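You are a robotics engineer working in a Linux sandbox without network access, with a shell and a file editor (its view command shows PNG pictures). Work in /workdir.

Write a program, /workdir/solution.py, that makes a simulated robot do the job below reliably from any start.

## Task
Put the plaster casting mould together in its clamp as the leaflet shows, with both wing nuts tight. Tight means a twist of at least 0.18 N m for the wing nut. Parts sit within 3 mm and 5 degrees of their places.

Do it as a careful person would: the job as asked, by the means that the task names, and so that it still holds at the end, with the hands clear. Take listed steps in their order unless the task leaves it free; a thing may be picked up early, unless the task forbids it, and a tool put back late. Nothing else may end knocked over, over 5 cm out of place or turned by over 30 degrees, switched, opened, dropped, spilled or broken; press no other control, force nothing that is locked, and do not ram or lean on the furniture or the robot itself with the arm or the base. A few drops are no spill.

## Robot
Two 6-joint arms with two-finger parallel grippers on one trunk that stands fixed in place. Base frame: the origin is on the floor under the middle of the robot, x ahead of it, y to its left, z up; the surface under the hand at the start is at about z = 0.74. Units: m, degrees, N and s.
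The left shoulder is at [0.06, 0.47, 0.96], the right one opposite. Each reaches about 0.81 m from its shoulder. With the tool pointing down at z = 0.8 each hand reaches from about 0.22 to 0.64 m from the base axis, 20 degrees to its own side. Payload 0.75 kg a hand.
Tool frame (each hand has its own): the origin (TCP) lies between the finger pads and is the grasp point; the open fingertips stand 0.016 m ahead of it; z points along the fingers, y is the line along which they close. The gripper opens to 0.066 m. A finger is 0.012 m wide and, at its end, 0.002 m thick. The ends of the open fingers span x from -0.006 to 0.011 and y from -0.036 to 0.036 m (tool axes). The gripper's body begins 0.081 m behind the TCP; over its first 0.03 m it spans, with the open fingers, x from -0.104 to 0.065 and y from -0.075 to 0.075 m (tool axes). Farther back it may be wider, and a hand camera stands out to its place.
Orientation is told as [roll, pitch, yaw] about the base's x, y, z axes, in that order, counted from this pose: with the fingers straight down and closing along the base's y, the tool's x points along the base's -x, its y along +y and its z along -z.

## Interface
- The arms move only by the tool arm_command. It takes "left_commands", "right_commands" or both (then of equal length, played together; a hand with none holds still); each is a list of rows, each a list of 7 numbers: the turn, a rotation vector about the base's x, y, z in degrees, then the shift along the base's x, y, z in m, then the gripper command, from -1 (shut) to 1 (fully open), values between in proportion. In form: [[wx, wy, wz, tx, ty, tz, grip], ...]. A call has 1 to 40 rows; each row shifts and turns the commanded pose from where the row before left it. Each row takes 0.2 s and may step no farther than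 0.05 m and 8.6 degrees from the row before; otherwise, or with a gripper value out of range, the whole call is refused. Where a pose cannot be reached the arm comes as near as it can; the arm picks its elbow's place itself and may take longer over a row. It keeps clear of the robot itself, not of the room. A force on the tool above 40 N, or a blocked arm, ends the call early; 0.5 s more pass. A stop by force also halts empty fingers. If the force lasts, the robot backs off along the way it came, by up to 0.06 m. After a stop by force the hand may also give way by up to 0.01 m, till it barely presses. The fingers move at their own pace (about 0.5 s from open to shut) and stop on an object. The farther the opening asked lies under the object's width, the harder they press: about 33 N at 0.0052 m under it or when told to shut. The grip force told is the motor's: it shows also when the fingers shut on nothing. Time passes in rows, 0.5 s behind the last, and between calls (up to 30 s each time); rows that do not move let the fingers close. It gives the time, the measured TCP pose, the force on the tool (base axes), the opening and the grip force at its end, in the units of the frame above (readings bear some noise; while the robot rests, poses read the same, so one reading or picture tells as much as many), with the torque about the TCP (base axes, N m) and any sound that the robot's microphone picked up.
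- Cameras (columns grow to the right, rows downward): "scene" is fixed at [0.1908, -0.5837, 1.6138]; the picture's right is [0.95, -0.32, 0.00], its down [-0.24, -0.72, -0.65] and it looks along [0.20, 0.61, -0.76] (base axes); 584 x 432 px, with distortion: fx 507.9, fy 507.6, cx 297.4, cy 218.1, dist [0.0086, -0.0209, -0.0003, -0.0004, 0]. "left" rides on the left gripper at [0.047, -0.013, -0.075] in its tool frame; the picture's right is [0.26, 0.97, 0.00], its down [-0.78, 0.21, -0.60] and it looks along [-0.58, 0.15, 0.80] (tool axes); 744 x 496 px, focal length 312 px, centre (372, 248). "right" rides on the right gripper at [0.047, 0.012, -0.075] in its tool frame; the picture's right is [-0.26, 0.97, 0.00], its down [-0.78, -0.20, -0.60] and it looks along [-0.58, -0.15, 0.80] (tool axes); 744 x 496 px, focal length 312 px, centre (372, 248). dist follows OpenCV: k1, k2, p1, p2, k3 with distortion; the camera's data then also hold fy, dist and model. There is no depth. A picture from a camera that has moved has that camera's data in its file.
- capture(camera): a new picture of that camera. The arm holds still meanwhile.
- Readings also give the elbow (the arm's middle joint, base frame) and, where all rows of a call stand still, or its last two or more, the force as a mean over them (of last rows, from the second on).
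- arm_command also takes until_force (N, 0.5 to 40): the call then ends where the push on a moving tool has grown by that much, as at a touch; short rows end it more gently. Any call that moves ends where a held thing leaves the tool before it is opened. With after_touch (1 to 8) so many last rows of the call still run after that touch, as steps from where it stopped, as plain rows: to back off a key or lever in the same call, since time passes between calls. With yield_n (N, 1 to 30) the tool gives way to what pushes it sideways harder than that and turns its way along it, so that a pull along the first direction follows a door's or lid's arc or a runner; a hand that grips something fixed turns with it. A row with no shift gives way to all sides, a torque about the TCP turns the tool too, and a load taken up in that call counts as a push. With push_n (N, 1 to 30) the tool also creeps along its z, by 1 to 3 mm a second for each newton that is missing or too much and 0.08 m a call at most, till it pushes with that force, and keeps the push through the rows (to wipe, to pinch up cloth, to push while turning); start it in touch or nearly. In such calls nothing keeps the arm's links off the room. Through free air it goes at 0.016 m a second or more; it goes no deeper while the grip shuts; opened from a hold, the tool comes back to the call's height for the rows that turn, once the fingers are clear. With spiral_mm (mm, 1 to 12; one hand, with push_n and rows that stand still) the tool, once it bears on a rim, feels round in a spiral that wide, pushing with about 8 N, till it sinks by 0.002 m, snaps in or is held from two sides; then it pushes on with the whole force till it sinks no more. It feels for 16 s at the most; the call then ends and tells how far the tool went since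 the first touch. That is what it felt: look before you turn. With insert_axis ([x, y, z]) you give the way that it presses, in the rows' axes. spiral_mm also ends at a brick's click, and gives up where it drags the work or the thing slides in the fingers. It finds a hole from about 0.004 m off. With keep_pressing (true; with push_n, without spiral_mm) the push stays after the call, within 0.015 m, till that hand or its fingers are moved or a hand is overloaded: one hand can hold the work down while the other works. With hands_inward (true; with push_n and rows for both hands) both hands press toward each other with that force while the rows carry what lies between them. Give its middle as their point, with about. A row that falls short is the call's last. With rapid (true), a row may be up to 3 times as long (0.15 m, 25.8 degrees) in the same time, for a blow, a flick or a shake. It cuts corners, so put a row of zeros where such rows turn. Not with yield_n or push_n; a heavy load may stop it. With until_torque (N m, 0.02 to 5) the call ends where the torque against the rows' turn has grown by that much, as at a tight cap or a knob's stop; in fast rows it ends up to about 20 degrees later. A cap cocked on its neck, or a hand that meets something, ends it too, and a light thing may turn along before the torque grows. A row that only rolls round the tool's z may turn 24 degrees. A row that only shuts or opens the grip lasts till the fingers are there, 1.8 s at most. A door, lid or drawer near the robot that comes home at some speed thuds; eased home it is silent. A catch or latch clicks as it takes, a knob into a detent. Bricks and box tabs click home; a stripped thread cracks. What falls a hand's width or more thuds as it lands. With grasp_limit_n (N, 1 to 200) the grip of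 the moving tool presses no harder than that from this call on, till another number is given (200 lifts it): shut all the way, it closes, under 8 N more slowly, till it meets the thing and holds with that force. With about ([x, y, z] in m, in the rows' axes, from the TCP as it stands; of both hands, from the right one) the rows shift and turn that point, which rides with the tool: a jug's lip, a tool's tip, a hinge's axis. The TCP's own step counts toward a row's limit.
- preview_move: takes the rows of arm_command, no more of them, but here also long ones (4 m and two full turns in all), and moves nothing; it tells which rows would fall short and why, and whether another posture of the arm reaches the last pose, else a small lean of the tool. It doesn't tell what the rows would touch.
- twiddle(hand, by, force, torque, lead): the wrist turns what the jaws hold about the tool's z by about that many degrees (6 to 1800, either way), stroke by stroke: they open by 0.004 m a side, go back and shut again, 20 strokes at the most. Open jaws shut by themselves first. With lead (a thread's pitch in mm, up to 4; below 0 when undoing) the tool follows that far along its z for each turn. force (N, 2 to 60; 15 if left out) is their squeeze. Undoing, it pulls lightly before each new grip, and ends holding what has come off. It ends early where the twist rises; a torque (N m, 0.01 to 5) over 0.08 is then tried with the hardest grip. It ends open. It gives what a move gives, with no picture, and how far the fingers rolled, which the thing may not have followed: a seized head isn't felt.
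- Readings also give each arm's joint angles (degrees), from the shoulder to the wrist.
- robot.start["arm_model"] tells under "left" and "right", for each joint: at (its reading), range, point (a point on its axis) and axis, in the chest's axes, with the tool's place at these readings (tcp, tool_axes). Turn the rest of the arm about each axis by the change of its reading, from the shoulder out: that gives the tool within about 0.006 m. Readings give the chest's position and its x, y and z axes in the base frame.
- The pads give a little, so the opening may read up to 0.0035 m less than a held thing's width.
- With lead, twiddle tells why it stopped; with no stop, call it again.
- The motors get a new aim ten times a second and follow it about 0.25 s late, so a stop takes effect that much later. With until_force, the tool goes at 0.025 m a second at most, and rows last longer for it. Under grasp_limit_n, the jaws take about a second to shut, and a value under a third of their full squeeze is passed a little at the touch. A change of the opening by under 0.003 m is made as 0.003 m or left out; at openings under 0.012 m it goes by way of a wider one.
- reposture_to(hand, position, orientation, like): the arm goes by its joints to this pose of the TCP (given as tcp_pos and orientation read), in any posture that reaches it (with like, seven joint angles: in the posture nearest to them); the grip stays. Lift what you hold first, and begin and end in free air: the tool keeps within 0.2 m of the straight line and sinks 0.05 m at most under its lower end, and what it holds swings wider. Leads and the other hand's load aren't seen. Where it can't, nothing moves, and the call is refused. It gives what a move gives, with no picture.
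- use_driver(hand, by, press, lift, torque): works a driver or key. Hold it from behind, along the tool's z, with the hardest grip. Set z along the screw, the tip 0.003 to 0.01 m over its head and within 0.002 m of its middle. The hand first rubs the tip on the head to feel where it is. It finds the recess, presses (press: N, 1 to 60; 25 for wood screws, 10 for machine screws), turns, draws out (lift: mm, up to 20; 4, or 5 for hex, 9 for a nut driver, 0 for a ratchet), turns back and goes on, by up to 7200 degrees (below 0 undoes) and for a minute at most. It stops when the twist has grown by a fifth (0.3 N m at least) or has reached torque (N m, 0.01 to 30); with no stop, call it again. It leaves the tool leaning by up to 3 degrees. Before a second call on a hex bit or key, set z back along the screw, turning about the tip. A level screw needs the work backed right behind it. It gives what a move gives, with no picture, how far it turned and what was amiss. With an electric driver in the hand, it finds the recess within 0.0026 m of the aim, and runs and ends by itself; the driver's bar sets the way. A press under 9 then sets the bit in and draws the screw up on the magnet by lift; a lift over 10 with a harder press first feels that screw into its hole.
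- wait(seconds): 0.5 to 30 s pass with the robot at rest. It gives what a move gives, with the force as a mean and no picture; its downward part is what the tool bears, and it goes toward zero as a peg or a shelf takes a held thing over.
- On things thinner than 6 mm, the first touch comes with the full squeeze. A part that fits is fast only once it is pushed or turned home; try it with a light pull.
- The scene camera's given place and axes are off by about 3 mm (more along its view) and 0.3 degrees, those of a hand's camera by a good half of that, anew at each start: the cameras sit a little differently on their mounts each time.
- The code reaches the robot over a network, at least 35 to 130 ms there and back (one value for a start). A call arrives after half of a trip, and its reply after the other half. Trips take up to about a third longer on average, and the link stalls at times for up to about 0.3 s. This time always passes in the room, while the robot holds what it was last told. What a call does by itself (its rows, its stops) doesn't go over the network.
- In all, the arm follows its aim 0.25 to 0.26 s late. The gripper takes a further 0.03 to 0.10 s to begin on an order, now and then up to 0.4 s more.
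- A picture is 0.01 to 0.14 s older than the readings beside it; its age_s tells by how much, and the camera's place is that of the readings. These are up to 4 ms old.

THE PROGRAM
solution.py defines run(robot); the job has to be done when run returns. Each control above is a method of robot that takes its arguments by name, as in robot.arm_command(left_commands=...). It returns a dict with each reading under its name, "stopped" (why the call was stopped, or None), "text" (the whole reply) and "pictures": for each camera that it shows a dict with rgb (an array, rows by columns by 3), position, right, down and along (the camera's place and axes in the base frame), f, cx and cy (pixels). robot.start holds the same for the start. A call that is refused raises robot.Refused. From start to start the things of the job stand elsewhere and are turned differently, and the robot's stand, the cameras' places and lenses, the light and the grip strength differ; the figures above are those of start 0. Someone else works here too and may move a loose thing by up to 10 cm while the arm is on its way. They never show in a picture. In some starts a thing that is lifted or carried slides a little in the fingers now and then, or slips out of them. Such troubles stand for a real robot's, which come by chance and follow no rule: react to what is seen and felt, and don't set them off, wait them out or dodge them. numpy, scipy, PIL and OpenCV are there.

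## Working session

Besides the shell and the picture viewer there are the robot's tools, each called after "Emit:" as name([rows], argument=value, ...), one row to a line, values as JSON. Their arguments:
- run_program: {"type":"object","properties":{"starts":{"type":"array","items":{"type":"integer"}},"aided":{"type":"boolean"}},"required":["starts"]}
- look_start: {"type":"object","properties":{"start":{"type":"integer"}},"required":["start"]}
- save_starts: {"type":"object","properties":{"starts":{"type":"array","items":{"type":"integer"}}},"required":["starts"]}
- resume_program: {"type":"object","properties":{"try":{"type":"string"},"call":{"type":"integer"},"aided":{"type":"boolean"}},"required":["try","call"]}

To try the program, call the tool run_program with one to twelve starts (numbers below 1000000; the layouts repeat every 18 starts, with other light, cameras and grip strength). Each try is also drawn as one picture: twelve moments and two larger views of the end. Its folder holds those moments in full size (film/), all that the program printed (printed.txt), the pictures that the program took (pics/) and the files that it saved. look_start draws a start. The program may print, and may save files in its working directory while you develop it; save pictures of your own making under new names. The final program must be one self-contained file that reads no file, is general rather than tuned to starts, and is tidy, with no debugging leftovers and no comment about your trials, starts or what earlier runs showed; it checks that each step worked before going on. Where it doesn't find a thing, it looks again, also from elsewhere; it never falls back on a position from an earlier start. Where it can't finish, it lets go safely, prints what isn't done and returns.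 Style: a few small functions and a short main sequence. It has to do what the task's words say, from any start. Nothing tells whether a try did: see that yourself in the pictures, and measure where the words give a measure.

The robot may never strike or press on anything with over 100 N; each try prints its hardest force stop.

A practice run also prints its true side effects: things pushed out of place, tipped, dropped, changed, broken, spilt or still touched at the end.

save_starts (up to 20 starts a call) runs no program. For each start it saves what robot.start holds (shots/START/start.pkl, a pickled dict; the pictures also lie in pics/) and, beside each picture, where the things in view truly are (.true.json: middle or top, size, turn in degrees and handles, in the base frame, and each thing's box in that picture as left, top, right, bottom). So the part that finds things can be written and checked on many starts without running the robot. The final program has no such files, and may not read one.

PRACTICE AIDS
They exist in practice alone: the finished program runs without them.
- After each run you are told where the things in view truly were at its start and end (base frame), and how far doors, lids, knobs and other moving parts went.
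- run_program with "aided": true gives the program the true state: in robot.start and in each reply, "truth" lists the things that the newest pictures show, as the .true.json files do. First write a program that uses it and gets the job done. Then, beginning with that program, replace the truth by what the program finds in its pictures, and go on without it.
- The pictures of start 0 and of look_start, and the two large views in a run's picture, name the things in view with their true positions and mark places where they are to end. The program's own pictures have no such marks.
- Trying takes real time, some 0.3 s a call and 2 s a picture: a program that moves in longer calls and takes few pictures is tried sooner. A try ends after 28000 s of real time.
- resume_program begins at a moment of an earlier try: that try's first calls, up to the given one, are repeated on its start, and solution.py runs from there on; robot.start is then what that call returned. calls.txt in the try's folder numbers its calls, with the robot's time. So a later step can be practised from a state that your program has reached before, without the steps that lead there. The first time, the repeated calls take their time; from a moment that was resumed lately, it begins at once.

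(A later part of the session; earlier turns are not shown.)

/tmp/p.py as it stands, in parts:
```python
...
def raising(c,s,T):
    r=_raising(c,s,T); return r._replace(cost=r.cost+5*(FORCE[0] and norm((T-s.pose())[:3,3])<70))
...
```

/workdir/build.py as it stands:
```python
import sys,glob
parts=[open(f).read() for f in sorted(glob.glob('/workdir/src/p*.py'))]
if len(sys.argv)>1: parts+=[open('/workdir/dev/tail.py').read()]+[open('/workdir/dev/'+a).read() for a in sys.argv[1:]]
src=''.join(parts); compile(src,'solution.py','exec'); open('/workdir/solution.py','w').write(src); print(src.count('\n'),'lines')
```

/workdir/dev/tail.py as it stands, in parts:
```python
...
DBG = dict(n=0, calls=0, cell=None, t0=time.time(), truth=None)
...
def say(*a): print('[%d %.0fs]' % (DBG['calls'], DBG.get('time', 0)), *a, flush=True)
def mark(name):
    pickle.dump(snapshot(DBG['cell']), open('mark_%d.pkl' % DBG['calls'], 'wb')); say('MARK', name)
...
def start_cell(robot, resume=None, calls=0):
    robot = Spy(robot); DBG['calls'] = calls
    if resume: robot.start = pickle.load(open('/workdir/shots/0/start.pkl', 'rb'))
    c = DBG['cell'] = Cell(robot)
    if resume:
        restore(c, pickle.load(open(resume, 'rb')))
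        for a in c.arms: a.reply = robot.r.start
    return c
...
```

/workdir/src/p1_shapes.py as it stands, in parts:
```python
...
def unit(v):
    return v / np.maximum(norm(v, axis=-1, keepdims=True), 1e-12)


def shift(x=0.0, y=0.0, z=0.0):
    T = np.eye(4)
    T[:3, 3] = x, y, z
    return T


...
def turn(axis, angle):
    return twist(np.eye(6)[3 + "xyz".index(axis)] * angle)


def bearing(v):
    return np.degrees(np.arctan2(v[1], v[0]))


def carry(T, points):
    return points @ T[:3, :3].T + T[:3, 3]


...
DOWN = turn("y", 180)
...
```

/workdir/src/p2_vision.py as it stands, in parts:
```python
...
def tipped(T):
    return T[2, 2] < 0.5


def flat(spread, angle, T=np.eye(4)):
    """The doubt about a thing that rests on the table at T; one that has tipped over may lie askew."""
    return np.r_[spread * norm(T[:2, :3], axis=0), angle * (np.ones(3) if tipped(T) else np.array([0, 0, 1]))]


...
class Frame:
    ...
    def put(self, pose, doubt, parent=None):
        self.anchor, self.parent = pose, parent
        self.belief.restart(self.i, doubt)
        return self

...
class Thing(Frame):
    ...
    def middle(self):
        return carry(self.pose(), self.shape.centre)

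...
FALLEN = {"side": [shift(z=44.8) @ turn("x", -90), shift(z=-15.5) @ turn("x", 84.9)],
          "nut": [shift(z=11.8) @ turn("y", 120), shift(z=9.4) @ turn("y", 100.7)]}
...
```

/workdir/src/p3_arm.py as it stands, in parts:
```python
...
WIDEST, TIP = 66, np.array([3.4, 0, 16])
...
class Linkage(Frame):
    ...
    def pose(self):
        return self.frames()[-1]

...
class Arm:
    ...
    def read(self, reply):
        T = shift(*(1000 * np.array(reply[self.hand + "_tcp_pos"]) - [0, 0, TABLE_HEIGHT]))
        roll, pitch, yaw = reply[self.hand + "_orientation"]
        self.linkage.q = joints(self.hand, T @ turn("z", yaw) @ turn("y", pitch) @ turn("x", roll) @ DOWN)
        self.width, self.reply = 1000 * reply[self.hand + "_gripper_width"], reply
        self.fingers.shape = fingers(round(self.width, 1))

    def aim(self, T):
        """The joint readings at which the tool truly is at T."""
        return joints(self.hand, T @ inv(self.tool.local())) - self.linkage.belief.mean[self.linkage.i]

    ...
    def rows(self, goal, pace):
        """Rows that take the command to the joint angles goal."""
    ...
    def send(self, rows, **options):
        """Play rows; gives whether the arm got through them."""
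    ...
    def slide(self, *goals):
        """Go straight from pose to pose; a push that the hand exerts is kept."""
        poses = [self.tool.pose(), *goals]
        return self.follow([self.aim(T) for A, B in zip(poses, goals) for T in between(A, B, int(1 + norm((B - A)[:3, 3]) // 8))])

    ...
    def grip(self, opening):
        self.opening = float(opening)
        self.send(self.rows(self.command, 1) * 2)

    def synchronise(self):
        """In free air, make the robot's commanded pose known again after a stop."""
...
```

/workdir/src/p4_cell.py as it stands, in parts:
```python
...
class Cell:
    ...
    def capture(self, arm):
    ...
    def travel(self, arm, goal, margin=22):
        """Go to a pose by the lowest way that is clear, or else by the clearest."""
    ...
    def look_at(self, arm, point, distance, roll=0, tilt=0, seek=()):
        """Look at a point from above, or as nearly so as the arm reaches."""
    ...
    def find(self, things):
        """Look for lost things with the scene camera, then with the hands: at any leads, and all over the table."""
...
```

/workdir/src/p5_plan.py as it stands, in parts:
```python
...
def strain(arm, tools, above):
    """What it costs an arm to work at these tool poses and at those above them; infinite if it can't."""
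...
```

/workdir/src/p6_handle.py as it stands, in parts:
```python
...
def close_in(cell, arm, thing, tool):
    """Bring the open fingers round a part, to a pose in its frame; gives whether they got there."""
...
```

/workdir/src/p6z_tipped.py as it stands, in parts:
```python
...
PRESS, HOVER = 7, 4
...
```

```bash
cd /workdir; grep -E "RESULT|STOPPED|INFEAS|Trying|TEXT|Error|Trouble|DRAG" runs/038_start22/printed.txt | sed 's/array//g; s/np.float64//; s/\.0,/,/g' | cut -c1-170 | uniq
```

```text
[174 352s] RESULT flick2 cost 0.1 [ 363.8 -143.4   15.3] ([364, -143, 15.0], 0, 90) -> (([365, -93, 35.0], 4, 0), ([366.6, -91.4,  35. ]), 'UP', (-0.0))
[213 456s] RESULT ridge cost 0.1 [ 426.  -327.5   10.6] ([424, -331, 11.0], 90, 95) -> (([458, -331, 35.0], 89, 0), ([ 460.8, -328.1,   35. ]), 'UP', (-0.0))
[255 571s] RESULT flick3 cost 0.1 [ 346.4 -121.1   14.2] ([344, -124, 15.0], -30, 90) -> (([346, -122, 15.0], -30, 90), ([ 347.5, -119. ,   14.3]), 'tipped', (-1.0))
[255 571s] DRAG [ 68.9 -57.9  -7. ] cost 0.4
[266 618s] RESULT drag cost 5.1 [ 347.5 -119.    14.3] ([346, -122, 15.0], -30, 90) -> (([407, -168, 15.0], -21, 90), ([ 409.4, -164.8,   14.3]), 'tipped', (-1.0))
[282 675s] RESULT arc110 cost 0.1 [ 409.4 -164.8   14.3] ([407, -168, 15.0], -21, 90) -> (([405, -171, 15.0], -23, 90), ([ 406.8, -167.8,   14.3]), 'tipped', (-1.0))
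[293 710s] RESULT flick2 cost 0.1 [ 406.8 -167.8   14.3] ([405, -171, 15.0], -23, 90) -> (([424, -125, 35.0], -23, 0), ([ 425.6, -122.4,   35. ]), 'UP', (0.0))
[336 841s] RESULT flick3 cost 0.3 [ 563.5 -304.5   15. ] ([561, -308, 15.0], 120, 90) -> (([554, -314, 15.0], 118, 90), ([ 557. , -309.7,   15. ]), 'tipped', (-1.0))
[348 899s] RESULT arc110 cost 0.3 [ 557.  -309.7   15. ] ([554, -314, 15.0], 118, 90) -> (([555, -313, 15.0], 118, 90), ([ 557.7, -309.9,   15.1]), 'tipped', (-1.0))
[360 954s] RESULT flick2 cost 0.3 [ 557.7 -309.9   15.1] ([555, -313, 15.0], 118, 90) -> (([557, -313, 15.0], 118, 90), ([ 559.9, -309.2,   15.1]), 'tipped', (-1.0))
[372 1008s] RESULT flick3 cost 0.3 [ 559.9 -309.2   15.1] ([557, -313, 15.0], 118, 90) -> (([555, -314, 15.0], 118, 90), ([ 558.3, -310.4,   15.1]), 'tipped', (-1.0))
[372 1008s] DRAG [84.6 30.8 -7. ] cost 0.2
[383 1070s] RESULT drag cost 5.3 [ 558.3 -310.4   15.1] ([555, -314, 15.0], 118, 90) -> (([561, -312, 15.0], 118, 90), ([ 564.1, -308.6,   15.1]), 'tipped', (-1.0))
[396 1131s] RESULT arc110 cost 0.3 [ 564.1 -308.6   15.1] ([561, -312, 15.0], 118, 90) -> (([555, -315, 15.0], 117, 90), ([ 558.1, -311.6,   15.1]), 'tipped', (-1.0))
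[409 1186s] RESULT flick2 cost 0.3 [ 558.1 -311.6   15.1] ([555, -315, 15.0], 117, 90) -> (([555, -315, 15.0], 117, 90), ([ 558. , -312.1,   15. ]), 'tipped', (-1.0))
[420 1244s] RESULT flick3 cost 0.3 [ 558.  -312.1   15. ] ([555, -315, 15.0], 117, 90) -> (([544, -321, 15.0], 117, 90), ([ 546.9, -318. ,   15.1]), 'tipped', (-1.0))
[432 1297s] RESULT arc110 cost 0.3 [ 546.9 -318.    15.1] ([544, -321, 15.0], 117, 90) -> (([542, -322, 15.0], 117, 90), ([ 545.5, -318.6,   15.1]), 'tipped', (-1.0))
[444 1351s] RESULT flick2 cost 0.4 [ 545.5 -318.6   15.1] ([542, -322, 15.0], 117, 90) -> (([541, -324, 15.0], 115, 90), ([ 544.7, -320.6,   15.2]), 'tipped', (-1.0))
[456 1405s] RESULT flick3 cost 0.4 [ 544.7 -320.6   15.2] ([541, -324, 15.0], 115, 90) -> (([528, -330, 15.0], 113, 90), ([ 530.8, -327.3,   15.2]), 'tipped', (-1.0))
[456 1405s] DRAG [84.6 30.8 -7. ] cost 0.2
[467 1466s] RESULT drag cost 5.4 [ 530.8 -327.3   15.2] ([528, -330, 15.0], 113, 90) -> (([533, -328, 15.0], 113, 90), ([ 536.4, -325.5,   15.1]), 'tipped', (-1.0))
[480 1518s] RESULT arc110 cost 0.4 [ 536.4 -325.5   15.1] ([533, -328, 15.0], 113, 90) -> (([524, -331, 15.0], 112, 90), ([ 527.2, -328.9,   15.2]), 'tipped', (-1.0))
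[492 1573s] RESULT flick2 cost 0.5 [ 527.2 -328.9   15.2] ([524, -331, 15.0], 112, 90) -> (([520, -334, 15.0], 112, 90), ([ 523.6, -331.4,   15.2]), 'tipped', (-1.0))
[504 1631s] RESULT flick3 cost 0.5 [ 523.6 -331.4   15.2] ([520, -334, 15.0], 112, 90) -> (([517, -335, 15.0], 112, 90), ([ 521.1, -331.9,   15.4]), 'tipped', (-1.0))
[516 1690s] RESULT arc110 cost 0.4 [ 521.1 -331.9   15.4] ([517, -335, 15.0], 112, 90) -> (([519, -334, 15.0], 112, 90), ([ 525.3, -331.3,   15.5]), 'tipped', (-1.0))
[528 1747s] RESULT flick2 cost 0.5 [ 525.3 -331.3   15.5] ([519, -334, 15.0], 112, 90) -> (([511, -338, 15.0], 111, 90), ([ 516.3, -335.3,   15.3]), 'tipped', (-1.0))
[540 1804s] RESULT flick3 cost 0.5 [ 516.3 -335.3   15.3] ([511, -338, 15.0], 111, 90) -> (([505, -341, 15.0], 109, 90), ([ 510.2, -338.2,   15.4]), 'tipped', (-1.0))
[540 1804s] DRAG [84.6 30.8 -7. ] cost 0.2
[551 1863s] RESULT drag cost 5.5 [ 510.2 -338.2   15.4] ([505, -341, 15.0], 109, 90) -> (([512, -338, 15.0], 109, 90), ([ 516.4, -335.7,   15.4]), 'tipped', (-1.0))
[565 1922s] RESULT arc110 cost 0.5 [ 516.4 -335.7   15.4] ([512, -338, 15.0], 109, 90) -> (([508, -339, 15.0], 109, 90), ([ 513.1, -336.6,   15.2]), 'tipped', (-1.0))
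[578 1980s] RESULT flick2 cost 0.5 [ 513.1 -336.6   15.2] ([508, -339, 15.0], 109, 90) -> (([503, -341, 15.0], 108, 90), ([ 506.8, -338.6,   15.2]), 'tipped', (-1.0))
[590 2037s] RESULT flick3 cost 0.6 [ 506.8 -338.6   15.2] ([503, -341, 15.0], 108, 90) -> (([502, -341, 15.0], 108, 90), ([ 506.2, -339.1,   15.2]), 'tipped', (-1.0))
[603 2096s] RESULT arc110 cost 0.5 [ 506.2 -339.1   15.2] ([502, -341, 15.0], 108, 90) -> (([497, -343, 15.0], 107, 90), ([ 500.2, -340.9,   15.1]), 'tipped', (-1.0))
[615 2157s] RESULT flick2 cost 0.6 [ 500.2 -340.9   15.1] ([497, -343, 15.0], 107, 90) -> (([488, -347, 15.0], 106, 90), ([ 491.3, -344.8,   15.1]), 'tipped', (-1.0))
```

```bash
cd /workdir; cat > dev/e18.py <<'EOF'
def tr_side(th):
    m=th.middle(); x=min([x for x in DBG['truth'] if 'side' in x['name']],key=lambda x:norm(np.array(x['centre'][:2])*1000-m[:2]))
    return (np.array(x['centre'])*1000-[0,0,740]).round().tolist(), x['yaw'], x['tilt']
def topple(c,th):
    P=th.pose(); y0,y1=12,52; a=c.arms[1]
    tool=lambda y,z,o: P@shift(0,y,z)@turn('z',90+o[0])@turn('x',o[1])@turn('y',o[2])@DOWN@shift(*-TIP)
    o=min(product((0,180),range(-30,31,10),range(-30,31,10)),key=lambda o:sum(strain(a,tool(y,62,o),tool(y,100,o)) for y in (y0,y1))+abs(o[1])+abs(o[2]))
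    a.opening=0.; c.travel(a,tool(y0,100,o)); a.slide(tool(y0,62,o),tool(y1,64,o),tool(y1,120,o)); a.grip(66)
    th.put(P@shift(y=44.8)@FALLEN['side'][0],flat(6,4,FALLEN['side'][0])); c.look_at(a,th.middle(),240,0,10)
def run(robot):
    c=start_cell(robot,'/workdir/runs/038_start22/mark_615.pkl',615)
    for a in c.arms:
        a.read(robot.start); a.command=a.linkage.q; a.in_step=False
    a=c.arms[1]; c.margin=3
    th=next(t for t in c.things if t.kind=='side' and tipped(t.pose()))
    for press,du,push in ((7,0,0),(14,0,0),(14,-3,0),(20,0,0),(0,0,6),(0,0,12)):
      try:
        if not tipped(th.pose()): topple(c,th)
        b=raising(c,th,th.pose()); tool=inv(th.pose())@b.tool; a.opening=0
        close_in(c,a,th,inv(th.pose())@shift(z=HOVER)@b.tool); P=th.pose(); T=P@shift(z=du)@tool; ahead=-unit(P[:3,2]*[1,1,0])
        say('START',press,du,push,'tip',carry(inv(P)@a.tool.pose(),TIP),'F',a.reply['right_contact_force'],tr_side(th),'tool z',inv(P)[:3,:3]@T[:3,2])
        sag=a.command-a.linkage.q
        for f,up in ((0,0),(6,0),(12,-1),(18,-3),(24,-7),(30,-10)):
            if push:
                if f==0: last=np.zeros(3); rows=[[0]*6+[-1]]*12
                else: now=f*ahead+[0,0,up]; rows=[[0,0,0,*map(float,(now-last)/3000),-1]]*3; last=now
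                a.send(rows,push_n=push)
            else: a.send(a.rows(a.aim(shift(*(f*ahead+[0,0,up-press]))@T)+sag,0.08))
            c.capture(a); say('STAGE',f,'tip',carry(inv(P)@a.tool.pose(),TIP),'F',a.reply['right_contact_force'],tr_side(th))
        a.command=a.linkage.q if push else a.command
        a.send(a.rows(a.aim(shift(*(45*ahead+[0,0,40]))@T)+sag,0.3)); a.synchronise(); a.opening=66
        c.look_at(a,th.middle(),240,0,10); say('END',tr_side(th))
        if th.lost: c.find([th])
      except Exception: print(traceback.format_exc()); break
    mark('end')
EOF
python build.py e18.py
```

```text
1787 lines
```

Emit:
resume_program(try="038_start22", call=615, aided=true)

```text
start 22: the program ran to its end; ended at 2158 s after 3 calls; force stops 0; side effects: none; picture: runs/039_start22/film.png
truly, at the start (base frame, m): mould foot middle [0.351, 0.371, 0.754], turned -149.0 degrees; mould side middle [0.571, -0.103, 0.775], turned 55.0 degrees; mould side middle [0.397, 0.222, 0.775], turned -6.0 degrees; mould side middle [0.486, 0.025, 0.775], turned 168.0 degrees; mould side middle [0.385, -0.091, 0.775], turned 62.0 degrees; pouring collar middle [0.39, 0.63, 0.751], turned -61.0 degrees; clamp bar middle [0.683, 0.358, 0.746], turned 83.0 degrees; wing nut middle [0.692, 0.111, 0.75], turned 162.0 degrees; wing nut middle [0.405, 0.107, 0.75], turned 135.0 degrees
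truly, at the end (base frame, m): mould foot middle [0.535, 0.249, 0.772], turned -180.0 degrees; mould side middle [0.571, -0.103, 0.775], turned 55.0 degrees; mould side middle [0.535, 0.279, 0.807], turned 180.0 degrees; mould side middle [0.565, 0.249, 0.807], turned 90.0 degrees; mould side middle [0.44, -0.413, 0.755], turned 76.0 degrees; pouring collar middle [0.39, 0.63, 0.751], turned -61.0 degrees; clamp bar middle [0.683, 0.358, 0.746], turned 83.0 degrees; wing nut middle [0.319, 0.002, 0.75], turned -148.0 degrees; wing nut middle [0.405, 0.107, 0.75], turned 135.0 degrees
[618 2158s] look 1 right le79 si93 si?0 nu? nu? jump [ 0.3 -0.5  0.3 -0.1 -0.   0.1] 13.7s
Traceback (most recent call last):
  File "solution.py", line 1772, in run
    close_in(c,a,th,inv(th.pose())@shift(z=HOVER)@b.tool); P=th.pose(); T=P@shift(z=du)@tool; ahead=-unit(P[:3,2]*[1,1,0])
    ~~~~~~~~^^^^^^^^^^^^^^^^^^^^^^^^^^^^^^^^^^^^^^^^^^^^^
  File "solution.py", line 1278, in close_in
    raise Trouble(f"the {thing.kind} is not where it was")
<run_path>.Trouble: the side is not where it was

[618 2158s] MARK end
```

```bash
cd /workdir; grep -E "START|STAGE|END|STOPPED|Error|Trouble" runs/039_start22/printed.txt | sed 's/array//g; s/np.float64//; s/\.0,/,/g' | cut -c1-170
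```

```text
    raise Trouble(f"the {thing.kind} is not where it was")
<run_path>.Trouble: the side is not where it was
```

```bash
cd /workdir; python - <<'EOF'
s=open('dev/e18.py').read()
s=s.replace("    for press,du,push in","    c.look_at(a,th.middle(),260,0,10); c.find([th])\n    for press,du,push in")
s=s.replace("      except Exception: print(traceback.format_exc()); break","      except Trouble as e: print('Trouble',e); a.opening=66; c.find([th])")
s=s.replace("((7,0,0),(14,0,0)","((7,0,0),(7,0,0),(14,0,0)")
open('dev/e18.py','w').write(s)
EOF
python build.py e18.py
```

```text
1788 lines
```

Emit:
resume_program(try="038_start22", call=615, aided=true)

```text
start 22: the program ran to its end; ended at 2398 s after 163 calls; force stops 7, the hardest at 51 N; side effects: none; picture: runs/040_start22/film.png
truly, at the start (base frame, m): mould foot middle [0.351, 0.371, 0.754], turned -149.0 degrees; mould side middle [0.571, -0.103, 0.775], turned 55.0 degrees; mould side middle [0.397, 0.222, 0.775], turned -6.0 degrees; mould side middle [0.486, 0.025, 0.775], turned 168.0 degrees; mould side middle [0.385, -0.091, 0.775], turned 62.0 degrees; pouring collar middle [0.39, 0.63, 0.751], turned -61.0 degrees; clamp bar middle [0.683, 0.358, 0.746], turned 83.0 degrees; wing nut middle [0.692, 0.111, 0.75], turned 162.0 degrees; wing nut middle [0.405, 0.107, 0.75], turned 135.0 degrees
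truly, at the end (base frame, m): mould foot middle [0.535, 0.249, 0.772], turned -180.0 degrees; mould side middle [0.571, -0.103, 0.775], turned 55.0 degrees; mould side middle [0.535, 0.279, 0.807], turned 180.0 degrees; mould side middle [0.565, 0.249, 0.807], turned 90.0 degrees; mould side middle [0.413, -0.404, 0.755], turned 74.0 degrees; pouring collar middle [0.39, 0.63, 0.751], turned -61.0 degrees; clamp bar middle [0.683, 0.358, 0.746], turned 83.0 degrees; wing nut middle [0.319, 0.002, 0.75], turned -148.0 degrees; wing nut middle [0.405, 0.107, 0.75], turned 135.0 degrees
s] look 20 right le79 si80 nu? jump [-0.  -1.3 -0.5  0.2  0.  -0. ] 0.3s
[735 2358s] END ([417.0, -406.0, 15.0], 74.0, 90)
[737 2360s] look 21 right le79 si89 nu? jump [ 0.6  0.6  0.2 -0.2  0.1  0.2] 0.2s
[738 2362s]   settle 1 calls miss [-2.3 -0.1 -2. ] max 2.4 q [ 13.  16. 122.  -2.  41.  30.]
[739 2362s] look 22 right le79 si93 nu? jump [ 0.1  0.2  0.3 -0.   0.   0.1] 0.3s
[740 2364s]   settle 1 calls miss [ 0.8 -0.8  1. ] max 1.2 q [ 13.  20. 123.  -2.  37.  30.]
[740 2364s] START 0 0 6 tip [-0.5 19.6  4.1] F [-0.4, 0.0, 1.2] ([417.0, -406.0, 15.0], 74.0, 90) tool z [-0.  1.  0.]
[742 2367s] STAGE 0 tip [-0.  22.5  2.7] F [-2.2, -1.5, 9.3] ([417.0, -406.0, 15.0], 74.0, 90)
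[744 2368s] STAGE 6 tip [ 0.2 22.6  3.1] F [5.0, -0.8, 7.8] ([417.0, -406.0, 15.0], 74.0, 90)
[746 2370s] STAGE 12 tip [ 0.  22.7 -0.5] F [4.1, -1.6, 10.1] ([414.0, -405.0, 20.0], 74.0, 81)
[748 2371s] STAGE 18 tip [-0.2 22.1 -3.8] F [5.6, -1.8, 9.4] ([411.0, -404.0, 23.0], 74.0, 74)
[750 2372s] STAGE 24 tip [ -0.5  25.4 -18.6] F [-0.8, -1.3, 6.6] ([393.0, -399.0, 36.0], 74.0, 37)
[752 2374s] STAGE 30 tip [ -1.7  30.3 -24.6] F [1.4, -0.2, 2.0] ([415.0, -405.0, 15.0], 74.0, 90)
[756 2378s] look 23 right le79 si83 nu? jump [-0.3  0.   0.   0.   0.   0. ] 0.3s
[756 2378s] END ([415.0, -405.0, 15.0], 74.0, 90)
[758 2380s] look 24 right le79 si93 nu? jump [ 1.   0.8  0.5 -0.  -0.2  0.3] 0.2s
[760 2382s]   settle 2 calls miss [-1.  -0.5 -0.3] max 1.1 q [ 13.  16. 123.  -2.  41.  30.]
[761 2382s] look 25 right le79 si97 nu? jump [ 0.3 -0.1  0.1 -0.   0.   0.1] 0.3s
[762 2384s]   settle 1 calls miss [-0.3 -0.5 -0.3] max 0.6 q [ 13.  20. 123.  -2.  37.  30.]
[762 2384s] START 0 0 12 tip [-0.6 18.3  5.3] F [0.8, 0.4, 1.2] ([415.0, -405.0, 15.0], 74.0, 90) tool z [-0.  1.  0.]
[764 2387s] STAGE 0 tip [-0.6 22.3  5.1] F [-2.0, -1.6, 15.8] ([415.0, -405.0, 15.0], 74.0, 90)
[766 2388s] STAGE 6 tip [-0.7 22.2  5. ] F [3.4, -1.5, 10.5] ([415.0, -405.0, 15.0], 74.0, 90)
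[768 2390s] STAGE 12 tip [-0.9 22.6  1.5] F [2.9, -2.3, 14.3] ([412.0, -404.0, 20.0], 74.0, 81)
[770 2391s] STAGE 18 tip [-0.7 22.2  0.5] F [7.8, -3.4, 12.9] ([411.0, -404.0, 21.0], 74.0, 79)
[772 2392s] STAGE 24 tip [-0.8 22.2 -1.4] F [7.5, -4.3, 17.6] ([410.0, -403.0, 23.0], 74.0, 74)
[774 2394s] STAGE 30 tip [ -1.5  29.1 -24.5] F [2.0, -0.2, 2.2] ([413.0, -404.0, 15.0], 74.0, 90)
[778 2398s] look 26 right le79 si81 nu? jump [ 0.3 -0.2 -0.2  0.   0.   0. ] 0.3s
[778 2398s] END ([413.0, -404.0, 15.0], 74.0, 90)
[778 2398s] MARK end
```

```bash
cd /workdir; grep -E "START|STAGE|END|STOPPED|Error|Trouble" runs/040_start22/printed.txt | sed 's/array//g; s/np.float64//; s/\.0,/,/g' | cut -c1-170
```

```text
[632 2269s] START 7 0 0 tip [-0.8 17.8  6.5] F [0.2, 1, 1.1] ([440, -413, 15.0], 76, 90) tool z [-0.  1. -0.]
[634 2271s] STAGE 0 tip [ 0.2 22.5  8.2] F [-1.1, 0.8, 17.8] ([440, -413, 15.0], 76, 90)
[636 2272s] STAGE 6 tip [-0.1 22.5  8.1] F [4.4, 0.3, 14.1] ([440, -413, 15.0], 76, 90)
[638 2273s] STAGE 12 tip [ 0.1 22.3  5. ] F [5.3, 0.6, 13.6] ([438, -413, 19.0], 76, 82)
[640 2274s] STAGE 18 tip [ 0.  22.   4.1] F [9, -0.9, 13.1] ([437, -413, 20.0], 76, 80)
[642 2276s] STAGE 24 tip [-0.  22.   3.9] F [9.7, -2.1, 19.1] ([437, -413, 21.0], 76, 79)
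[644 2277s] STAGE 30 tip [ 0.1 21.9  3.4] F [11.1, -2.7, 22.5] ([436, -413, 21.0], 76, 78)
[647 2280s] END ([438, -413, 15.0], 76, 90)
[654 2287s] START 7 0 0 tip [-1.1 20.7  5. ] F [1.9, 1.5, 0.7] ([438, -413, 15.0], 76, 90) tool z [0. 1. 0.]
[656 2288s] STAGE 0 tip [-1.8 21.4  6.3] F [-6.4, -0.1, 17.2] ([438, -413, 15.0], 76, 90)
[658 2289s] STAGE 6 tip [-1.8 21.6  6.4] F [0.5, -1.3, 16.9] ([438, -413, 15.0], 76, 90)
[660 2290s] STAGE 12 tip [-1.5 21.2  5.3] F [3.5, 1.5, 14.0] ([437, -413, 16.0], 76, 88)
[662 2292s] STAGE 18 tip [-1.6 21.6  1.8] F [5.3, 0.3, 14.5] ([435, -412, 21.0], 76, 79)
[664 2293s] STAGE 24 tip [-1.4 21.4  1.4] F [6.4, -2.4, 21.7] ([434, -412, 21.0], 75, 78)
[666 2294s] STAGE 30 tip [-1.5 21.4  0.5] F [8.2, -3, 23.6] ([434, -412, 22.0], 75, 76)
[669 2297s] END ([436, -413, 15.0], 76, 90)
[675 2304s] START 14 0 0 tip [ 0.2 17.6  5.5] F [-1.5, -1.1, 2.4] ([436, -413, 15.0], 76, 90) tool z [0. 1. 0.]
[676 2305s] STOPPED stopped in row 5 (right hand): the force on the tool passed its limit at 47 N (the readings are from after the stop); the commanded pose is now the me
[677 2305s] STAGE 0 tip [-0.  20.7  7. ] F [0, -0.9, 1.0] ([436, -413, 15.0], 76, 90)
[679 2307s] STAGE 6 tip [-1.  21.8  8.4] F [-5.9, -4, 31.1] ([436, -413, 15.0], 76, 90)
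[681 2308s] STAGE 12 tip [-0.7 21.6  8.4] F [-1.1, -5, 28.9] ([436, -412, 15.0], 76, 90)
[683 2309s] STAGE 18 tip [-0.6 21.4  8.3] F [3.4, -5.1, 27.3] ([436, -412, 15.0], 76, 90)
[685 2311s] STAGE 24 tip [-0.7 21.3  8.5] F [3.2, -5.5, 34.6] ([436, -412, 15.0], 75, 90)
[687 2312s] STAGE 30 tip [-0.8 21.3  8.4] F [6.6, -6.5, 34.8] ([436, -412, 15.0], 75, 90)
[691 2316s] END ([423, -408, 15.0], 74, 90)
[697 2322s] START 14 -3 0 tip [-0.8 18.   5.3] F [5.2, 1.3, -3.3] ([423, -408, 15.0], 74, 90) tool z [0. 1. 0.]
[699 2324s] STAGE 0 tip [-1.8 22.2  6.4] F [-4.7, -2.1, 22.8] ([423, -408, 15.0], 74, 90)
[701 2325s] STAGE 6 tip [-1.8 21.9  6.4] F [0.2, -3.4, 20.0] ([423, -408, 15.0], 74, 90)
[703 2326s] STAGE 12 tip [-2.1 21.9  4.7] F [4.1, -1.5, 18.4] ([422, -408, 17.0], 74, 86)
[705 2327s] STAGE 18 tip [-1.8 22.   1.8] F [5.2, -3.7, 20.6] ([420, -407, 21.0], 74, 79)
[707 2328s] STAGE 24 tip [-1.6 22.   1.5] F [5.9, -4.5, 26.1] ([419, -407, 21.0], 74, 78)
[709 2330s] STAGE 30 tip [-1.8 22.1  0.9] F [6.3, -7.3, 34.3] ([419, -407, 22.0], 74, 77)
[712 2333s] END ([416, -406, 15.0], 74, 90)
[719 2340s] START 20 0 0 tip [-0.8 19.4  3.8] F [0.7, 1.7, 1.3] ([416, -406, 15.0], 74, 90) tool z [-0.  1. -0.]
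[720 2342s] STOPPED stopped in row 6 (right hand): the force on the tool passed its limit at 50 N (the readings are from after the stop); the commanded pose is now the me
[721 2342s] STAGE 0 tip [ 0.1 21.9  4.2] F [-1.1, -1.2, 0.6] ([416, -406, 15.0], 74, 90)
[722 2344s] STOPPED stopped in row 5 (right hand): the force on the tool passed its limit at 50 N (the readings are from after the stop); the commanded pose is now the me
[723 2344s] STAGE 6 tip [-1.3 22.1  5.8] F [-2.6, 0.5, 2.8] ([416, -406, 15.0], 74, 90)
[724 2346s] STOPPED stopped in row 6 (right hand): the force on the tool passed its limit at 47 N (the readings are from after the stop); the commanded pose is now the me
[725 2346s] STAGE 12 tip [-1.4 22.1  7. ] F [-2.1, -0.8, 2.9] ([417, -406, 15.0], 74, 90)
[726 2348s] STOPPED stopped in row 7 (right hand): the force on the tool passed its limit at 51 N (the readings are from after the stop); the commanded pose is now the me
[727 2348s] STAGE 18 tip [-1.6 22.   7.7] F [-1.8, -0.6, 1.8] ([417, -406, 15.0], 74, 90)
[728 2351s] STOPPED stopped in row 9 (right hand): the force on the tool passed its limit at 49 N (the readings are from after the stop); the commanded pose is now the me
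[729 2351s] STAGE 24 tip [-1.6 22.   8. ] F [-0.9, -0.2, 2.9] ([417, -406, 15.0], 74, 90)
[730 2354s] STOPPED stopped in row 10 (right hand): the force on the tool passed its limit at 50 N (the readings are from after the stop); the commanded pose is now the m
[731 2354s] STAGE 30 tip [-2.  21.6  8.1] F [-2.2, -0.6, 2.8] ([417, -406, 15.0], 74, 90)
[735 2358s] END ([417, -406, 15.0], 74, 90)
[740 2364s] START 0 0 6 tip [-0.5 19.6  4.1] F [-0.4, 0, 1.2] ([417, -406, 15.0], 74, 90) tool z [-0.  1.  0.]
[742 2367s] STAGE 0 tip [-0.  22.5  2.7] F [-2.2, -1.5, 9.3] ([417, -406, 15.0], 74, 90)
[744 2368s] STAGE 6 tip [ 0.2 22.6  3.1] F [5, -0.8, 7.8] ([417, -406, 15.0], 74, 90)
[746 2370s] STAGE 12 tip [ 0.  22.7 -0.5] F [4.1, -1.6, 10.1] ([414, -405, 20.0], 74, 81)
[748 2371s] STAGE 18 tip [-0.2 22.1 -3.8] F [5.6, -1.8, 9.4] ([411, -404, 23.0], 74, 74)
[750 2372s] STAGE 24 tip [ -0.5  25.4 -18.6] F [-0.8, -1.3, 6.6] ([393, -399, 36.0], 74, 37)
[752 2374s] STAGE 30 tip [ -1.7  30.3 -24.6] F [1.4, -0.2, 2.0] ([415, -405, 15.0], 74, 90)
[756 2378s] END ([415, -405, 15.0], 74, 90)
[762 2384s] START 0 0 12 tip [-0.6 18.3  5.3] F [0.8, 0.4, 1.2] ([415, -405, 15.0], 74, 90) tool z [-0.  1.  0.]
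[764 2387s] STAGE 0 tip [-0.6 22.3  5.1] F [-2, -1.6, 15.8] ([415, -405, 15.0], 74, 90)
[766 2388s] STAGE 6 tip [-0.7 22.2  5. ] F [3.4, -1.5, 10.5] ([415, -405, 15.0], 74, 90)
[768 2390s] STAGE 12 tip [-0.9 22.6  1.5] F [2.9, -2.3, 14.3] ([412, -404, 20.0], 74, 81)
[770 2391s] STAGE 18 tip [-0.7 22.2  0.5] F [7.8, -3.4, 12.9] ([411, -404, 21.0], 74, 79)
[772 2392s] STAGE 24 tip [-0.8 22.2 -1.4] F [7.5, -4.3, 17.6] ([410, -403, 23.0], 74, 74)
[774 2394s] STAGE 30 tip [ -1.5  29.1 -24.5] F [2, -0.2, 2.2] ([413, -404, 15.0], 74, 90)
[778 2398s] END ([413, -404, 15.0], 74, 90)
```

```bash
cd /workdir; python - <<'EOF'
s=open('dev/e18.py').read()
i=s.index('    for press,du,push in')
s=s[:i]+'''    def go(point,heading,roll,tilt,opening,push,way,name):
        P=th.pose()
        T=min((shift(*carry(P,np.array(point)))@turn('z',heading)@turn('y',-tilt)@turn('z',roll+f)@DOWN@shift(*-TIP) for f in (0,180)),key=lambda T:strain(a,T,T))
        a.opening=opening; t0=tr_side(th)
        close_in(c,a,th,inv(P)@shift(z=3)@T); P=th.pose(); ahead=-unit(P[:3,2]*[1,1,0]); g=opening/33-1
        u=carry(inv(P)@a.tool.pose(),TIP)
        rows=[[0]*6+[g]]*10+[[0,0,0,*map(float,(f*ahead+[0,0,up])/1000),g] for f,up in way]+[[0]*6+[g]]
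        a.send(rows,push_n=push); c.capture(a); t1=tr_side(th); v=carry(inv(P)@a.tool.pose(),TIP)
        a.slide(shift(z=60)@shift(*10*ahead)@a.tool.pose()); a.synchronise(); a.opening=66
        c.capture(a); t2=tr_side(th)
        say('RESULT',name,'tip',u,v,t0,t1[2],t2)
        if t2[2]<10: th.put(shift(*t2[0][:2])@turn('z',t2[1]+180)@shift(*-th.shape.centre[:2]),flat(5,3))
        else: th.put(shift(*(np.array(t2[0])-t0[0]))@P,flat(5,4,P))
        c.look_at(a,th.middle(),240,0,10); c.find([th])
    fast=[(45,-12)]
    V={'thin p5 s8':(90,5,5,[(4,0)]*2+fast),'thin p5 s0':(90,5,5,fast),'thin p3 s16':(90,5,3,[(4,0)]*4+fast),'wide p4 s16':(0,5,4,[(4,0)]*4+fast),
       'thin p5 slow':(90,6,5,[(4,0)]*4+[(4,-2)]*5+[(1,-1)]*4),'thin p8 s12':(90,6,8,[(4,0)]*3+fast)}
    for rep in range(3):
      for name,(roll,u0,push,way) in V.items():
        try:
            if not tipped(th.pose()): topple(c,th); c.find([th])
            if th.pose()[2,1]>0: say('RIDGES')
            go([0,22.6,u0],bearing(th.pose()[:3,2]),roll,5,0,push,way,name)
        except Trouble as e: print('Trouble',e); a.opening=66; c.find([th])
      for name,point,opening,push in (('drag shut',[0,26.5,35],0,6),('drag open',[0,22,35],44,8))[:2-(rep==2)]:
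        try:
            if not tipped(th.pose()): topple(c,th); c.find([th])
            go(point,bearing(th.pose()[:3,2]),0,5,opening,push+4*rep,[(-5,0)]*10,name)
        except Trouble as e: print('Trouble',e); a.opening=66; c.find([th])
    mark('end')
'''
open('dev/e19.py','w').write(s)
EOF
python build.py e19.py
```

```text
1798 lines
```

Emit:
resume_program(try="038_start22", call=615, aided=true)

```text
start 22: the program ran to its end; ended at 2677 s after 320 calls; force stops 0; side effects: none; picture: runs/041_start22/film.png
truly, at the start (base frame, m): mould foot middle [0.351, 0.371, 0.754], turned -149.0 degrees; mould side middle [0.571, -0.103, 0.775], turned 55.0 degrees; mould side middle [0.397, 0.222, 0.775], turned -6.0 degrees; mould side middle [0.486, 0.025, 0.775], turned 168.0 degrees; mould side middle [0.385, -0.091, 0.775], turned 62.0 degrees; pouring collar middle [0.39, 0.63, 0.751], turned -61.0 degrees; clamp bar middle [0.683, 0.358, 0.746], turned 83.0 degrees; wing nut middle [0.692, 0.111, 0.75], turned 162.0 degrees; wing nut middle [0.405, 0.107, 0.75], turned 135.0 degrees
truly, at the end (base frame, m): mould foot middle [0.535, 0.249, 0.772], turned -180.0 degrees; mould side middle [0.571, -0.103, 0.775], turned 55.0 degrees; mould side middle [0.535, 0.279, 0.807], turned 180.0 degrees; mould side middle [0.565, 0.249, 0.807], turned 90.0 degrees; mould side middle [0.433, -0.404, 0.755], turned 80.0 degrees; pouring collar middle [0.39, 0.63, 0.751], turned -61.0 degrees; clamp bar middle [0.683, 0.358, 0.746], turned 83.0 degrees; wing nut middle [0.319, 0.002, 0.75], turned -148.0 degrees; wing nut middle [0.405, 0.107, 0.75], turned 135.0 degrees
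.0], 81.0, 90) 90 ([432.0, -405.0, 15.0], 81.0, 90)
[878 2602s] look 62 right le79 si? si80 nu? jump [-0.1  0.  -0.3 -0.  -0.   0.1] 0.4s
[880 2604s] look 63 right le79 si? si90 nu? jump [ 0.3 -0.1 -0.  -0.1 -0.   0.1] 0.3s
[881 2606s]   settle 1 calls miss [-1.2  0.4 -0.4] max 1.3 q [ 12.  16. 123.  -4.  37.  24.]
[882 2606s] look 64 right le79 si? si91 nu? jump [ 0.6 -0.2  0.2 -0.1  0.   0.1] 0.3s
[885 2609s]   settle 3 calls miss [ 0.7 -0.7 -0.3] max 1.1 q [ 13.  20. 123.  -4.  33.  24.]
[890 2616s] RESULT wide p4 s16 tip [-0.6 19.3  4.3] [  0.8  36.3 -58.4] ([432.0, -405.0, 15.0], 81.0, 90) 90 ([430.0, -405.0, 15.0], 81.0, 90)
[892 2618s] look 65 right le79 si? si81 nu? jump [ 0.5 -0.1 -0.   0.  -0.   0. ] 0.4s
[894 2621s] look 66 right le79 si? si86 nu? jump [ 0.2 -1.2 -0.4  0.   0.1 -0. ] 0.4s
[895 2623s]   settle 1 calls miss [-1.2 -1.6 -1.6] max 2.1 q [ 14.  16. 123.  -4.  38. -65.]
[896 2623s] look 67 right le79 si? si83 nu? jump [-0.  -1.3 -0.6  0.  -0.   0.1] 0.3s
[899 2626s]   settle 3 calls miss [-1.  -0.1  0.6] max 1.0 q [ 13.  20. 123.  -4.  34. -65.]
[904 2635s] RESULT thin p5 slow tip [-0.3 20.2  7. ] [  2.3  37.1 -27.4] ([430.0, -405.0, 15.0], 81.0, 90) 90 ([425.0, -406.0, 15.0], 81.0, 90)
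[906 2639s] look 68 right le79 si? si79 nu? jump [-0.1  0.1 -0.1 -0.1 -0.1  0.2] 0.4s
[908 2642s] look 69 right le79 si? si84 nu? jump [ 0.2 -1.3 -0.5  0.1  0.3 -0.1] 0.4s
[911 2646s]   settle 3 calls miss [-0.4 -1.1  0.3] max 1.2 q [ 14.  16. 125.  -4.  37. -66.]
[912 2646s] look 70 right le79 si? si82 nu? jump [ 0.1 -1.  -1.  -0.  -0.   0.1] 0.3s
[914 2649s]   settle 2 calls miss [0.7 0.1 1.8] max 1.0 q [ 14.  19. 125.  -5.  33. -64.]
[919 2655s] RESULT thin p8 s12 tip [ 0.2 21.4  5.4] [  1.7  37.6 -52.7] ([425.0, -406.0, 15.0], 81.0, 90) 90 ([423.0, -405.0, 15.0], 81.0, 90)
[921 2660s] look 71 right le79 si? si81 nu? jump [ 0.2 -0.1 -0.4  0.  -0.1  0. ] 0.3s
[923 2662s] look 72 right le79 si? si75 nu? jump [ 0.2  0.3  0.3 -0.   0.1  0.1] 0.3s
[924 2664s]   settle 1 calls miss [-1.6 -0.9 -1. ] max 1.9 q [ 11.  19. 118.  -3.  39.  22.]
[925 2664s] look 73 right le79 si? si80 nu? jump [-0.  -0.3  0.4  0.2 -0.1  0.1] 0.3s
[928 2667s]   settle 3 calls miss [-0.2  0.3 -0.7] max 0.4 q [ 11.  23. 118.  -3.  35.  22.]
[933 2675s] RESULT drag shut tip [ 0.3 22.8 35.3] [-3.1 31.1 81.8] ([423.0, -405.0, 15.0], 81.0, 90) 90 ([433.0, -404.0, 15.0], 80.0, 90)
[935 2677s] look 74 right le79 si? si82 nu? jump [ 0.3 -0.2 -0.3  0.   0.   0.1] 0.4s
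[935 2677s] MARK end
```

```bash
cd /workdir; grep -E "RESULT|RIDGES|STOPPED|Error|Trouble" runs/041_start22/printed.txt | sed 's/array//g; s/np.float64//; s/\.0,/,/g' | cut -c1-170
```

```text
[637 2274s] RESULT thin p5 s8 tip [ 1.1 20.7  5.1] [  0.9  34.7 -45.4] ([440, -413, 15.0], 76, 90) 90 ([438, -413, 15.0], 76, 90)
[650 2292s] RESULT thin p5 s0 tip [-1.5 19.6  4.9] [  0.3  34.  -38.5] ([438, -413, 15.0], 76, 90) 90 ([436, -413, 15.0], 76, 90)
[664 2311s] RESULT thin p3 s16 tip [-0.6 20.6  4.2] [  2.8  36.8 -52.5] ([436, -413, 15.0], 76, 90) 90 ([433, -412, 15.0], 76, 90)
[677 2328s] RESULT wide p4 s16 tip [ 0.1 19.5  5.6] [  4.8  35.9 -55.4] ([433, -412, 15.0], 76, 90) 90 ([431, -412, 15.0], 76, 90)
[690 2346s] RESULT thin p5 slow tip [ 0.5 19.4  7.2] [  4.6  36.8 -28.4] ([431, -412, 15.0], 76, 90) 90 ([424, -412, 15.0], 76, 90)
[703 2363s] RESULT thin p8 s12 tip [-0.4 18.9  6.6] [ -0.   36.  -48.3] ([424, -412, 15.0], 76, 90) 90 ([423, -411, 15.0], 76, 90)
[716 2381s] RESULT drag shut tip [ 0.4 23.6 34.7] [-4.8 32.4 85.3] ([423, -411, 15.0], 76, 90) 90 ([429, -412, 15.0], 75, 90)
[729 2398s] RESULT drag open tip [ 0.  18.9 35.5] [-0.4 26.2 86.9] ([429, -412, 15.0], 75, 90) 90 ([459, -409, 15.0], 79, 90)
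[742 2414s] RESULT thin p5 s8 tip [-1.1 19.   6.2] [  2.8  31.4 -41.5] ([459, -409, 15.0], 79, 90) 88 ([444, -408, 15.0], 78, 90)
[756 2433s] RESULT thin p5 s0 tip [-0.7 19.   5.2] [  0.   34.6 -41.3] ([444, -408, 15.0], 78, 90) 90 ([442, -408, 15.0], 78, 90)
[770 2452s] RESULT thin p3 s16 tip [-0.3 21.7  4.5] [  0.7  37.1 -52.4] ([442, -408, 15.0], 78, 90) 90 ([440, -408, 15.0], 78, 90)
[783 2470s] RESULT wide p4 s16 tip [-0.5 19.7  5.2] [  4.1  37.1 -56.7] ([440, -408, 15.0], 78, 90) 90 ([437, -407, 15.0], 78, 90)
[796 2490s] RESULT thin p5 slow tip [-0.7 20.1  6.5] [ -2.   44.3 -28.2] ([437, -407, 15.0], 78, 90) 90 ([435, -407, 15.0], 78, 90)
[810 2511s] RESULT thin p8 s12 tip [ 0.2 19.2  7.3] [ -1.4  22.  -24.6] ([435, -407, 15.0], 78, 90) 81 ([404, -399, 15.0], 77, 90)
[823 2528s] RESULT drag shut tip [ 0.7 23.7 35.9] [-0.9 31.  81.2] ([404, -399, 15.0], 77, 90) 90 ([415, -401, 15.0], 77, 90)
[834 2543s] STOPPED stopped in row 3 (right hand): the held thing left the tool; the commanded pose is now the measured one
[836 2544s] RESULT drag open tip [ 0.5 19.5 34.6] [-3.5 23.4 84.1] ([415, -401, 15.0], 77, 90) 90 ([444, -406, 15.0], 81, 90)
[849 2560s] RESULT thin p5 s8 tip [-0.7 20.7  5.3] [  3.5  35.2 -44.6] ([444, -406, 15.0], 81, 90) 90 ([437, -406, 15.0], 81, 90)
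[863 2579s] RESULT thin p5 s0 tip [-0.6 20.   4.3] [  1.3  35.  -43.6] ([437, -406, 15.0], 81, 90) 90 ([435, -406, 15.0], 81, 90)
[876 2598s] RESULT thin p3 s16 tip [-0.6 19.9  6. ] [ -0.8  35.3 -52.7] ([435, -406, 15.0], 81, 90) 90 ([432, -405, 15.0], 81, 90)
[890 2616s] RESULT wide p4 s16 tip [-0.6 19.3  4.3] [  0.8  36.3 -58.4] ([432, -405, 15.0], 81, 90) 90 ([430, -405, 15.0], 81, 90)
[904 2635s] RESULT thin p5 slow tip [-0.3 20.2  7. ] [  2.3  37.1 -27.4] ([430, -405, 15.0], 81, 90) 90 ([425, -406, 15.0], 81, 90)
[919 2655s] RESULT thin p8 s12 tip [ 0.2 21.4  5.4] [  1.7  37.6 -52.7] ([425, -406, 15.0], 81, 90) 90 ([423, -405, 15.0], 81, 90)
[933 2675s] RESULT drag shut tip [ 0.3 22.8 35.3] [-3.1 31.1 81.8] ([423, -405, 15.0], 81, 90) 90 ([433, -404, 15.0], 80, 90)
```

```bash
cd /workdir; ls; ls src dev; wc -l src/*.py; ls runs | tail -5
```

```text
base.py
build.py
dev
mont.py
old
pics
runs
shots
solution.py
src
start0
survey.py
topview.py
dev:
bundle.py
cmp.py
e1.py
e10.py
e11.py
e12.py
e13.py
e14.py
e15.py
e16.py
e17.py
e18.py
e19.py
e2.py
e3.py
e4.py
e5.py
e6.py
e7.py
e8.py
e9.py
ed.py
ev.py
feat.py
feat2.py
feat3.py
full.py
lib.py
log.py
relook.py
replay.py
rp.sh
show.py
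t1.py
t10.py
t11.py
t12.py
t13.py
t14.py
t15.py
t16.py
t17.py
t18.py
t19.py
t2.py
t20.py
t3.py
t4.py
t5.py
t6.py
t7.py
t8.py
t9.py
tail.py
tr.py

src:
p1_shapes.py
p2_vision.py
p3_arm.py
p4_cell.py
p5_plan.py
p6_handle.py
p6z_tipped.py
p7_nuts.py
p8_main.py
  215 src/p1_shapes.py
  451 src/p2_vision.py
  193 src/p3_arm.py
  180 src/p4_cell.py
  168 src/p5_plan.py
  253 src/p6_handle.py
   92 src/p6z_tipped.py
   95 src/p7_nuts.py
   26 src/p8_main.py
 1673 total
037_start22
038_start22
039_start22
040_start22
041_start22
```

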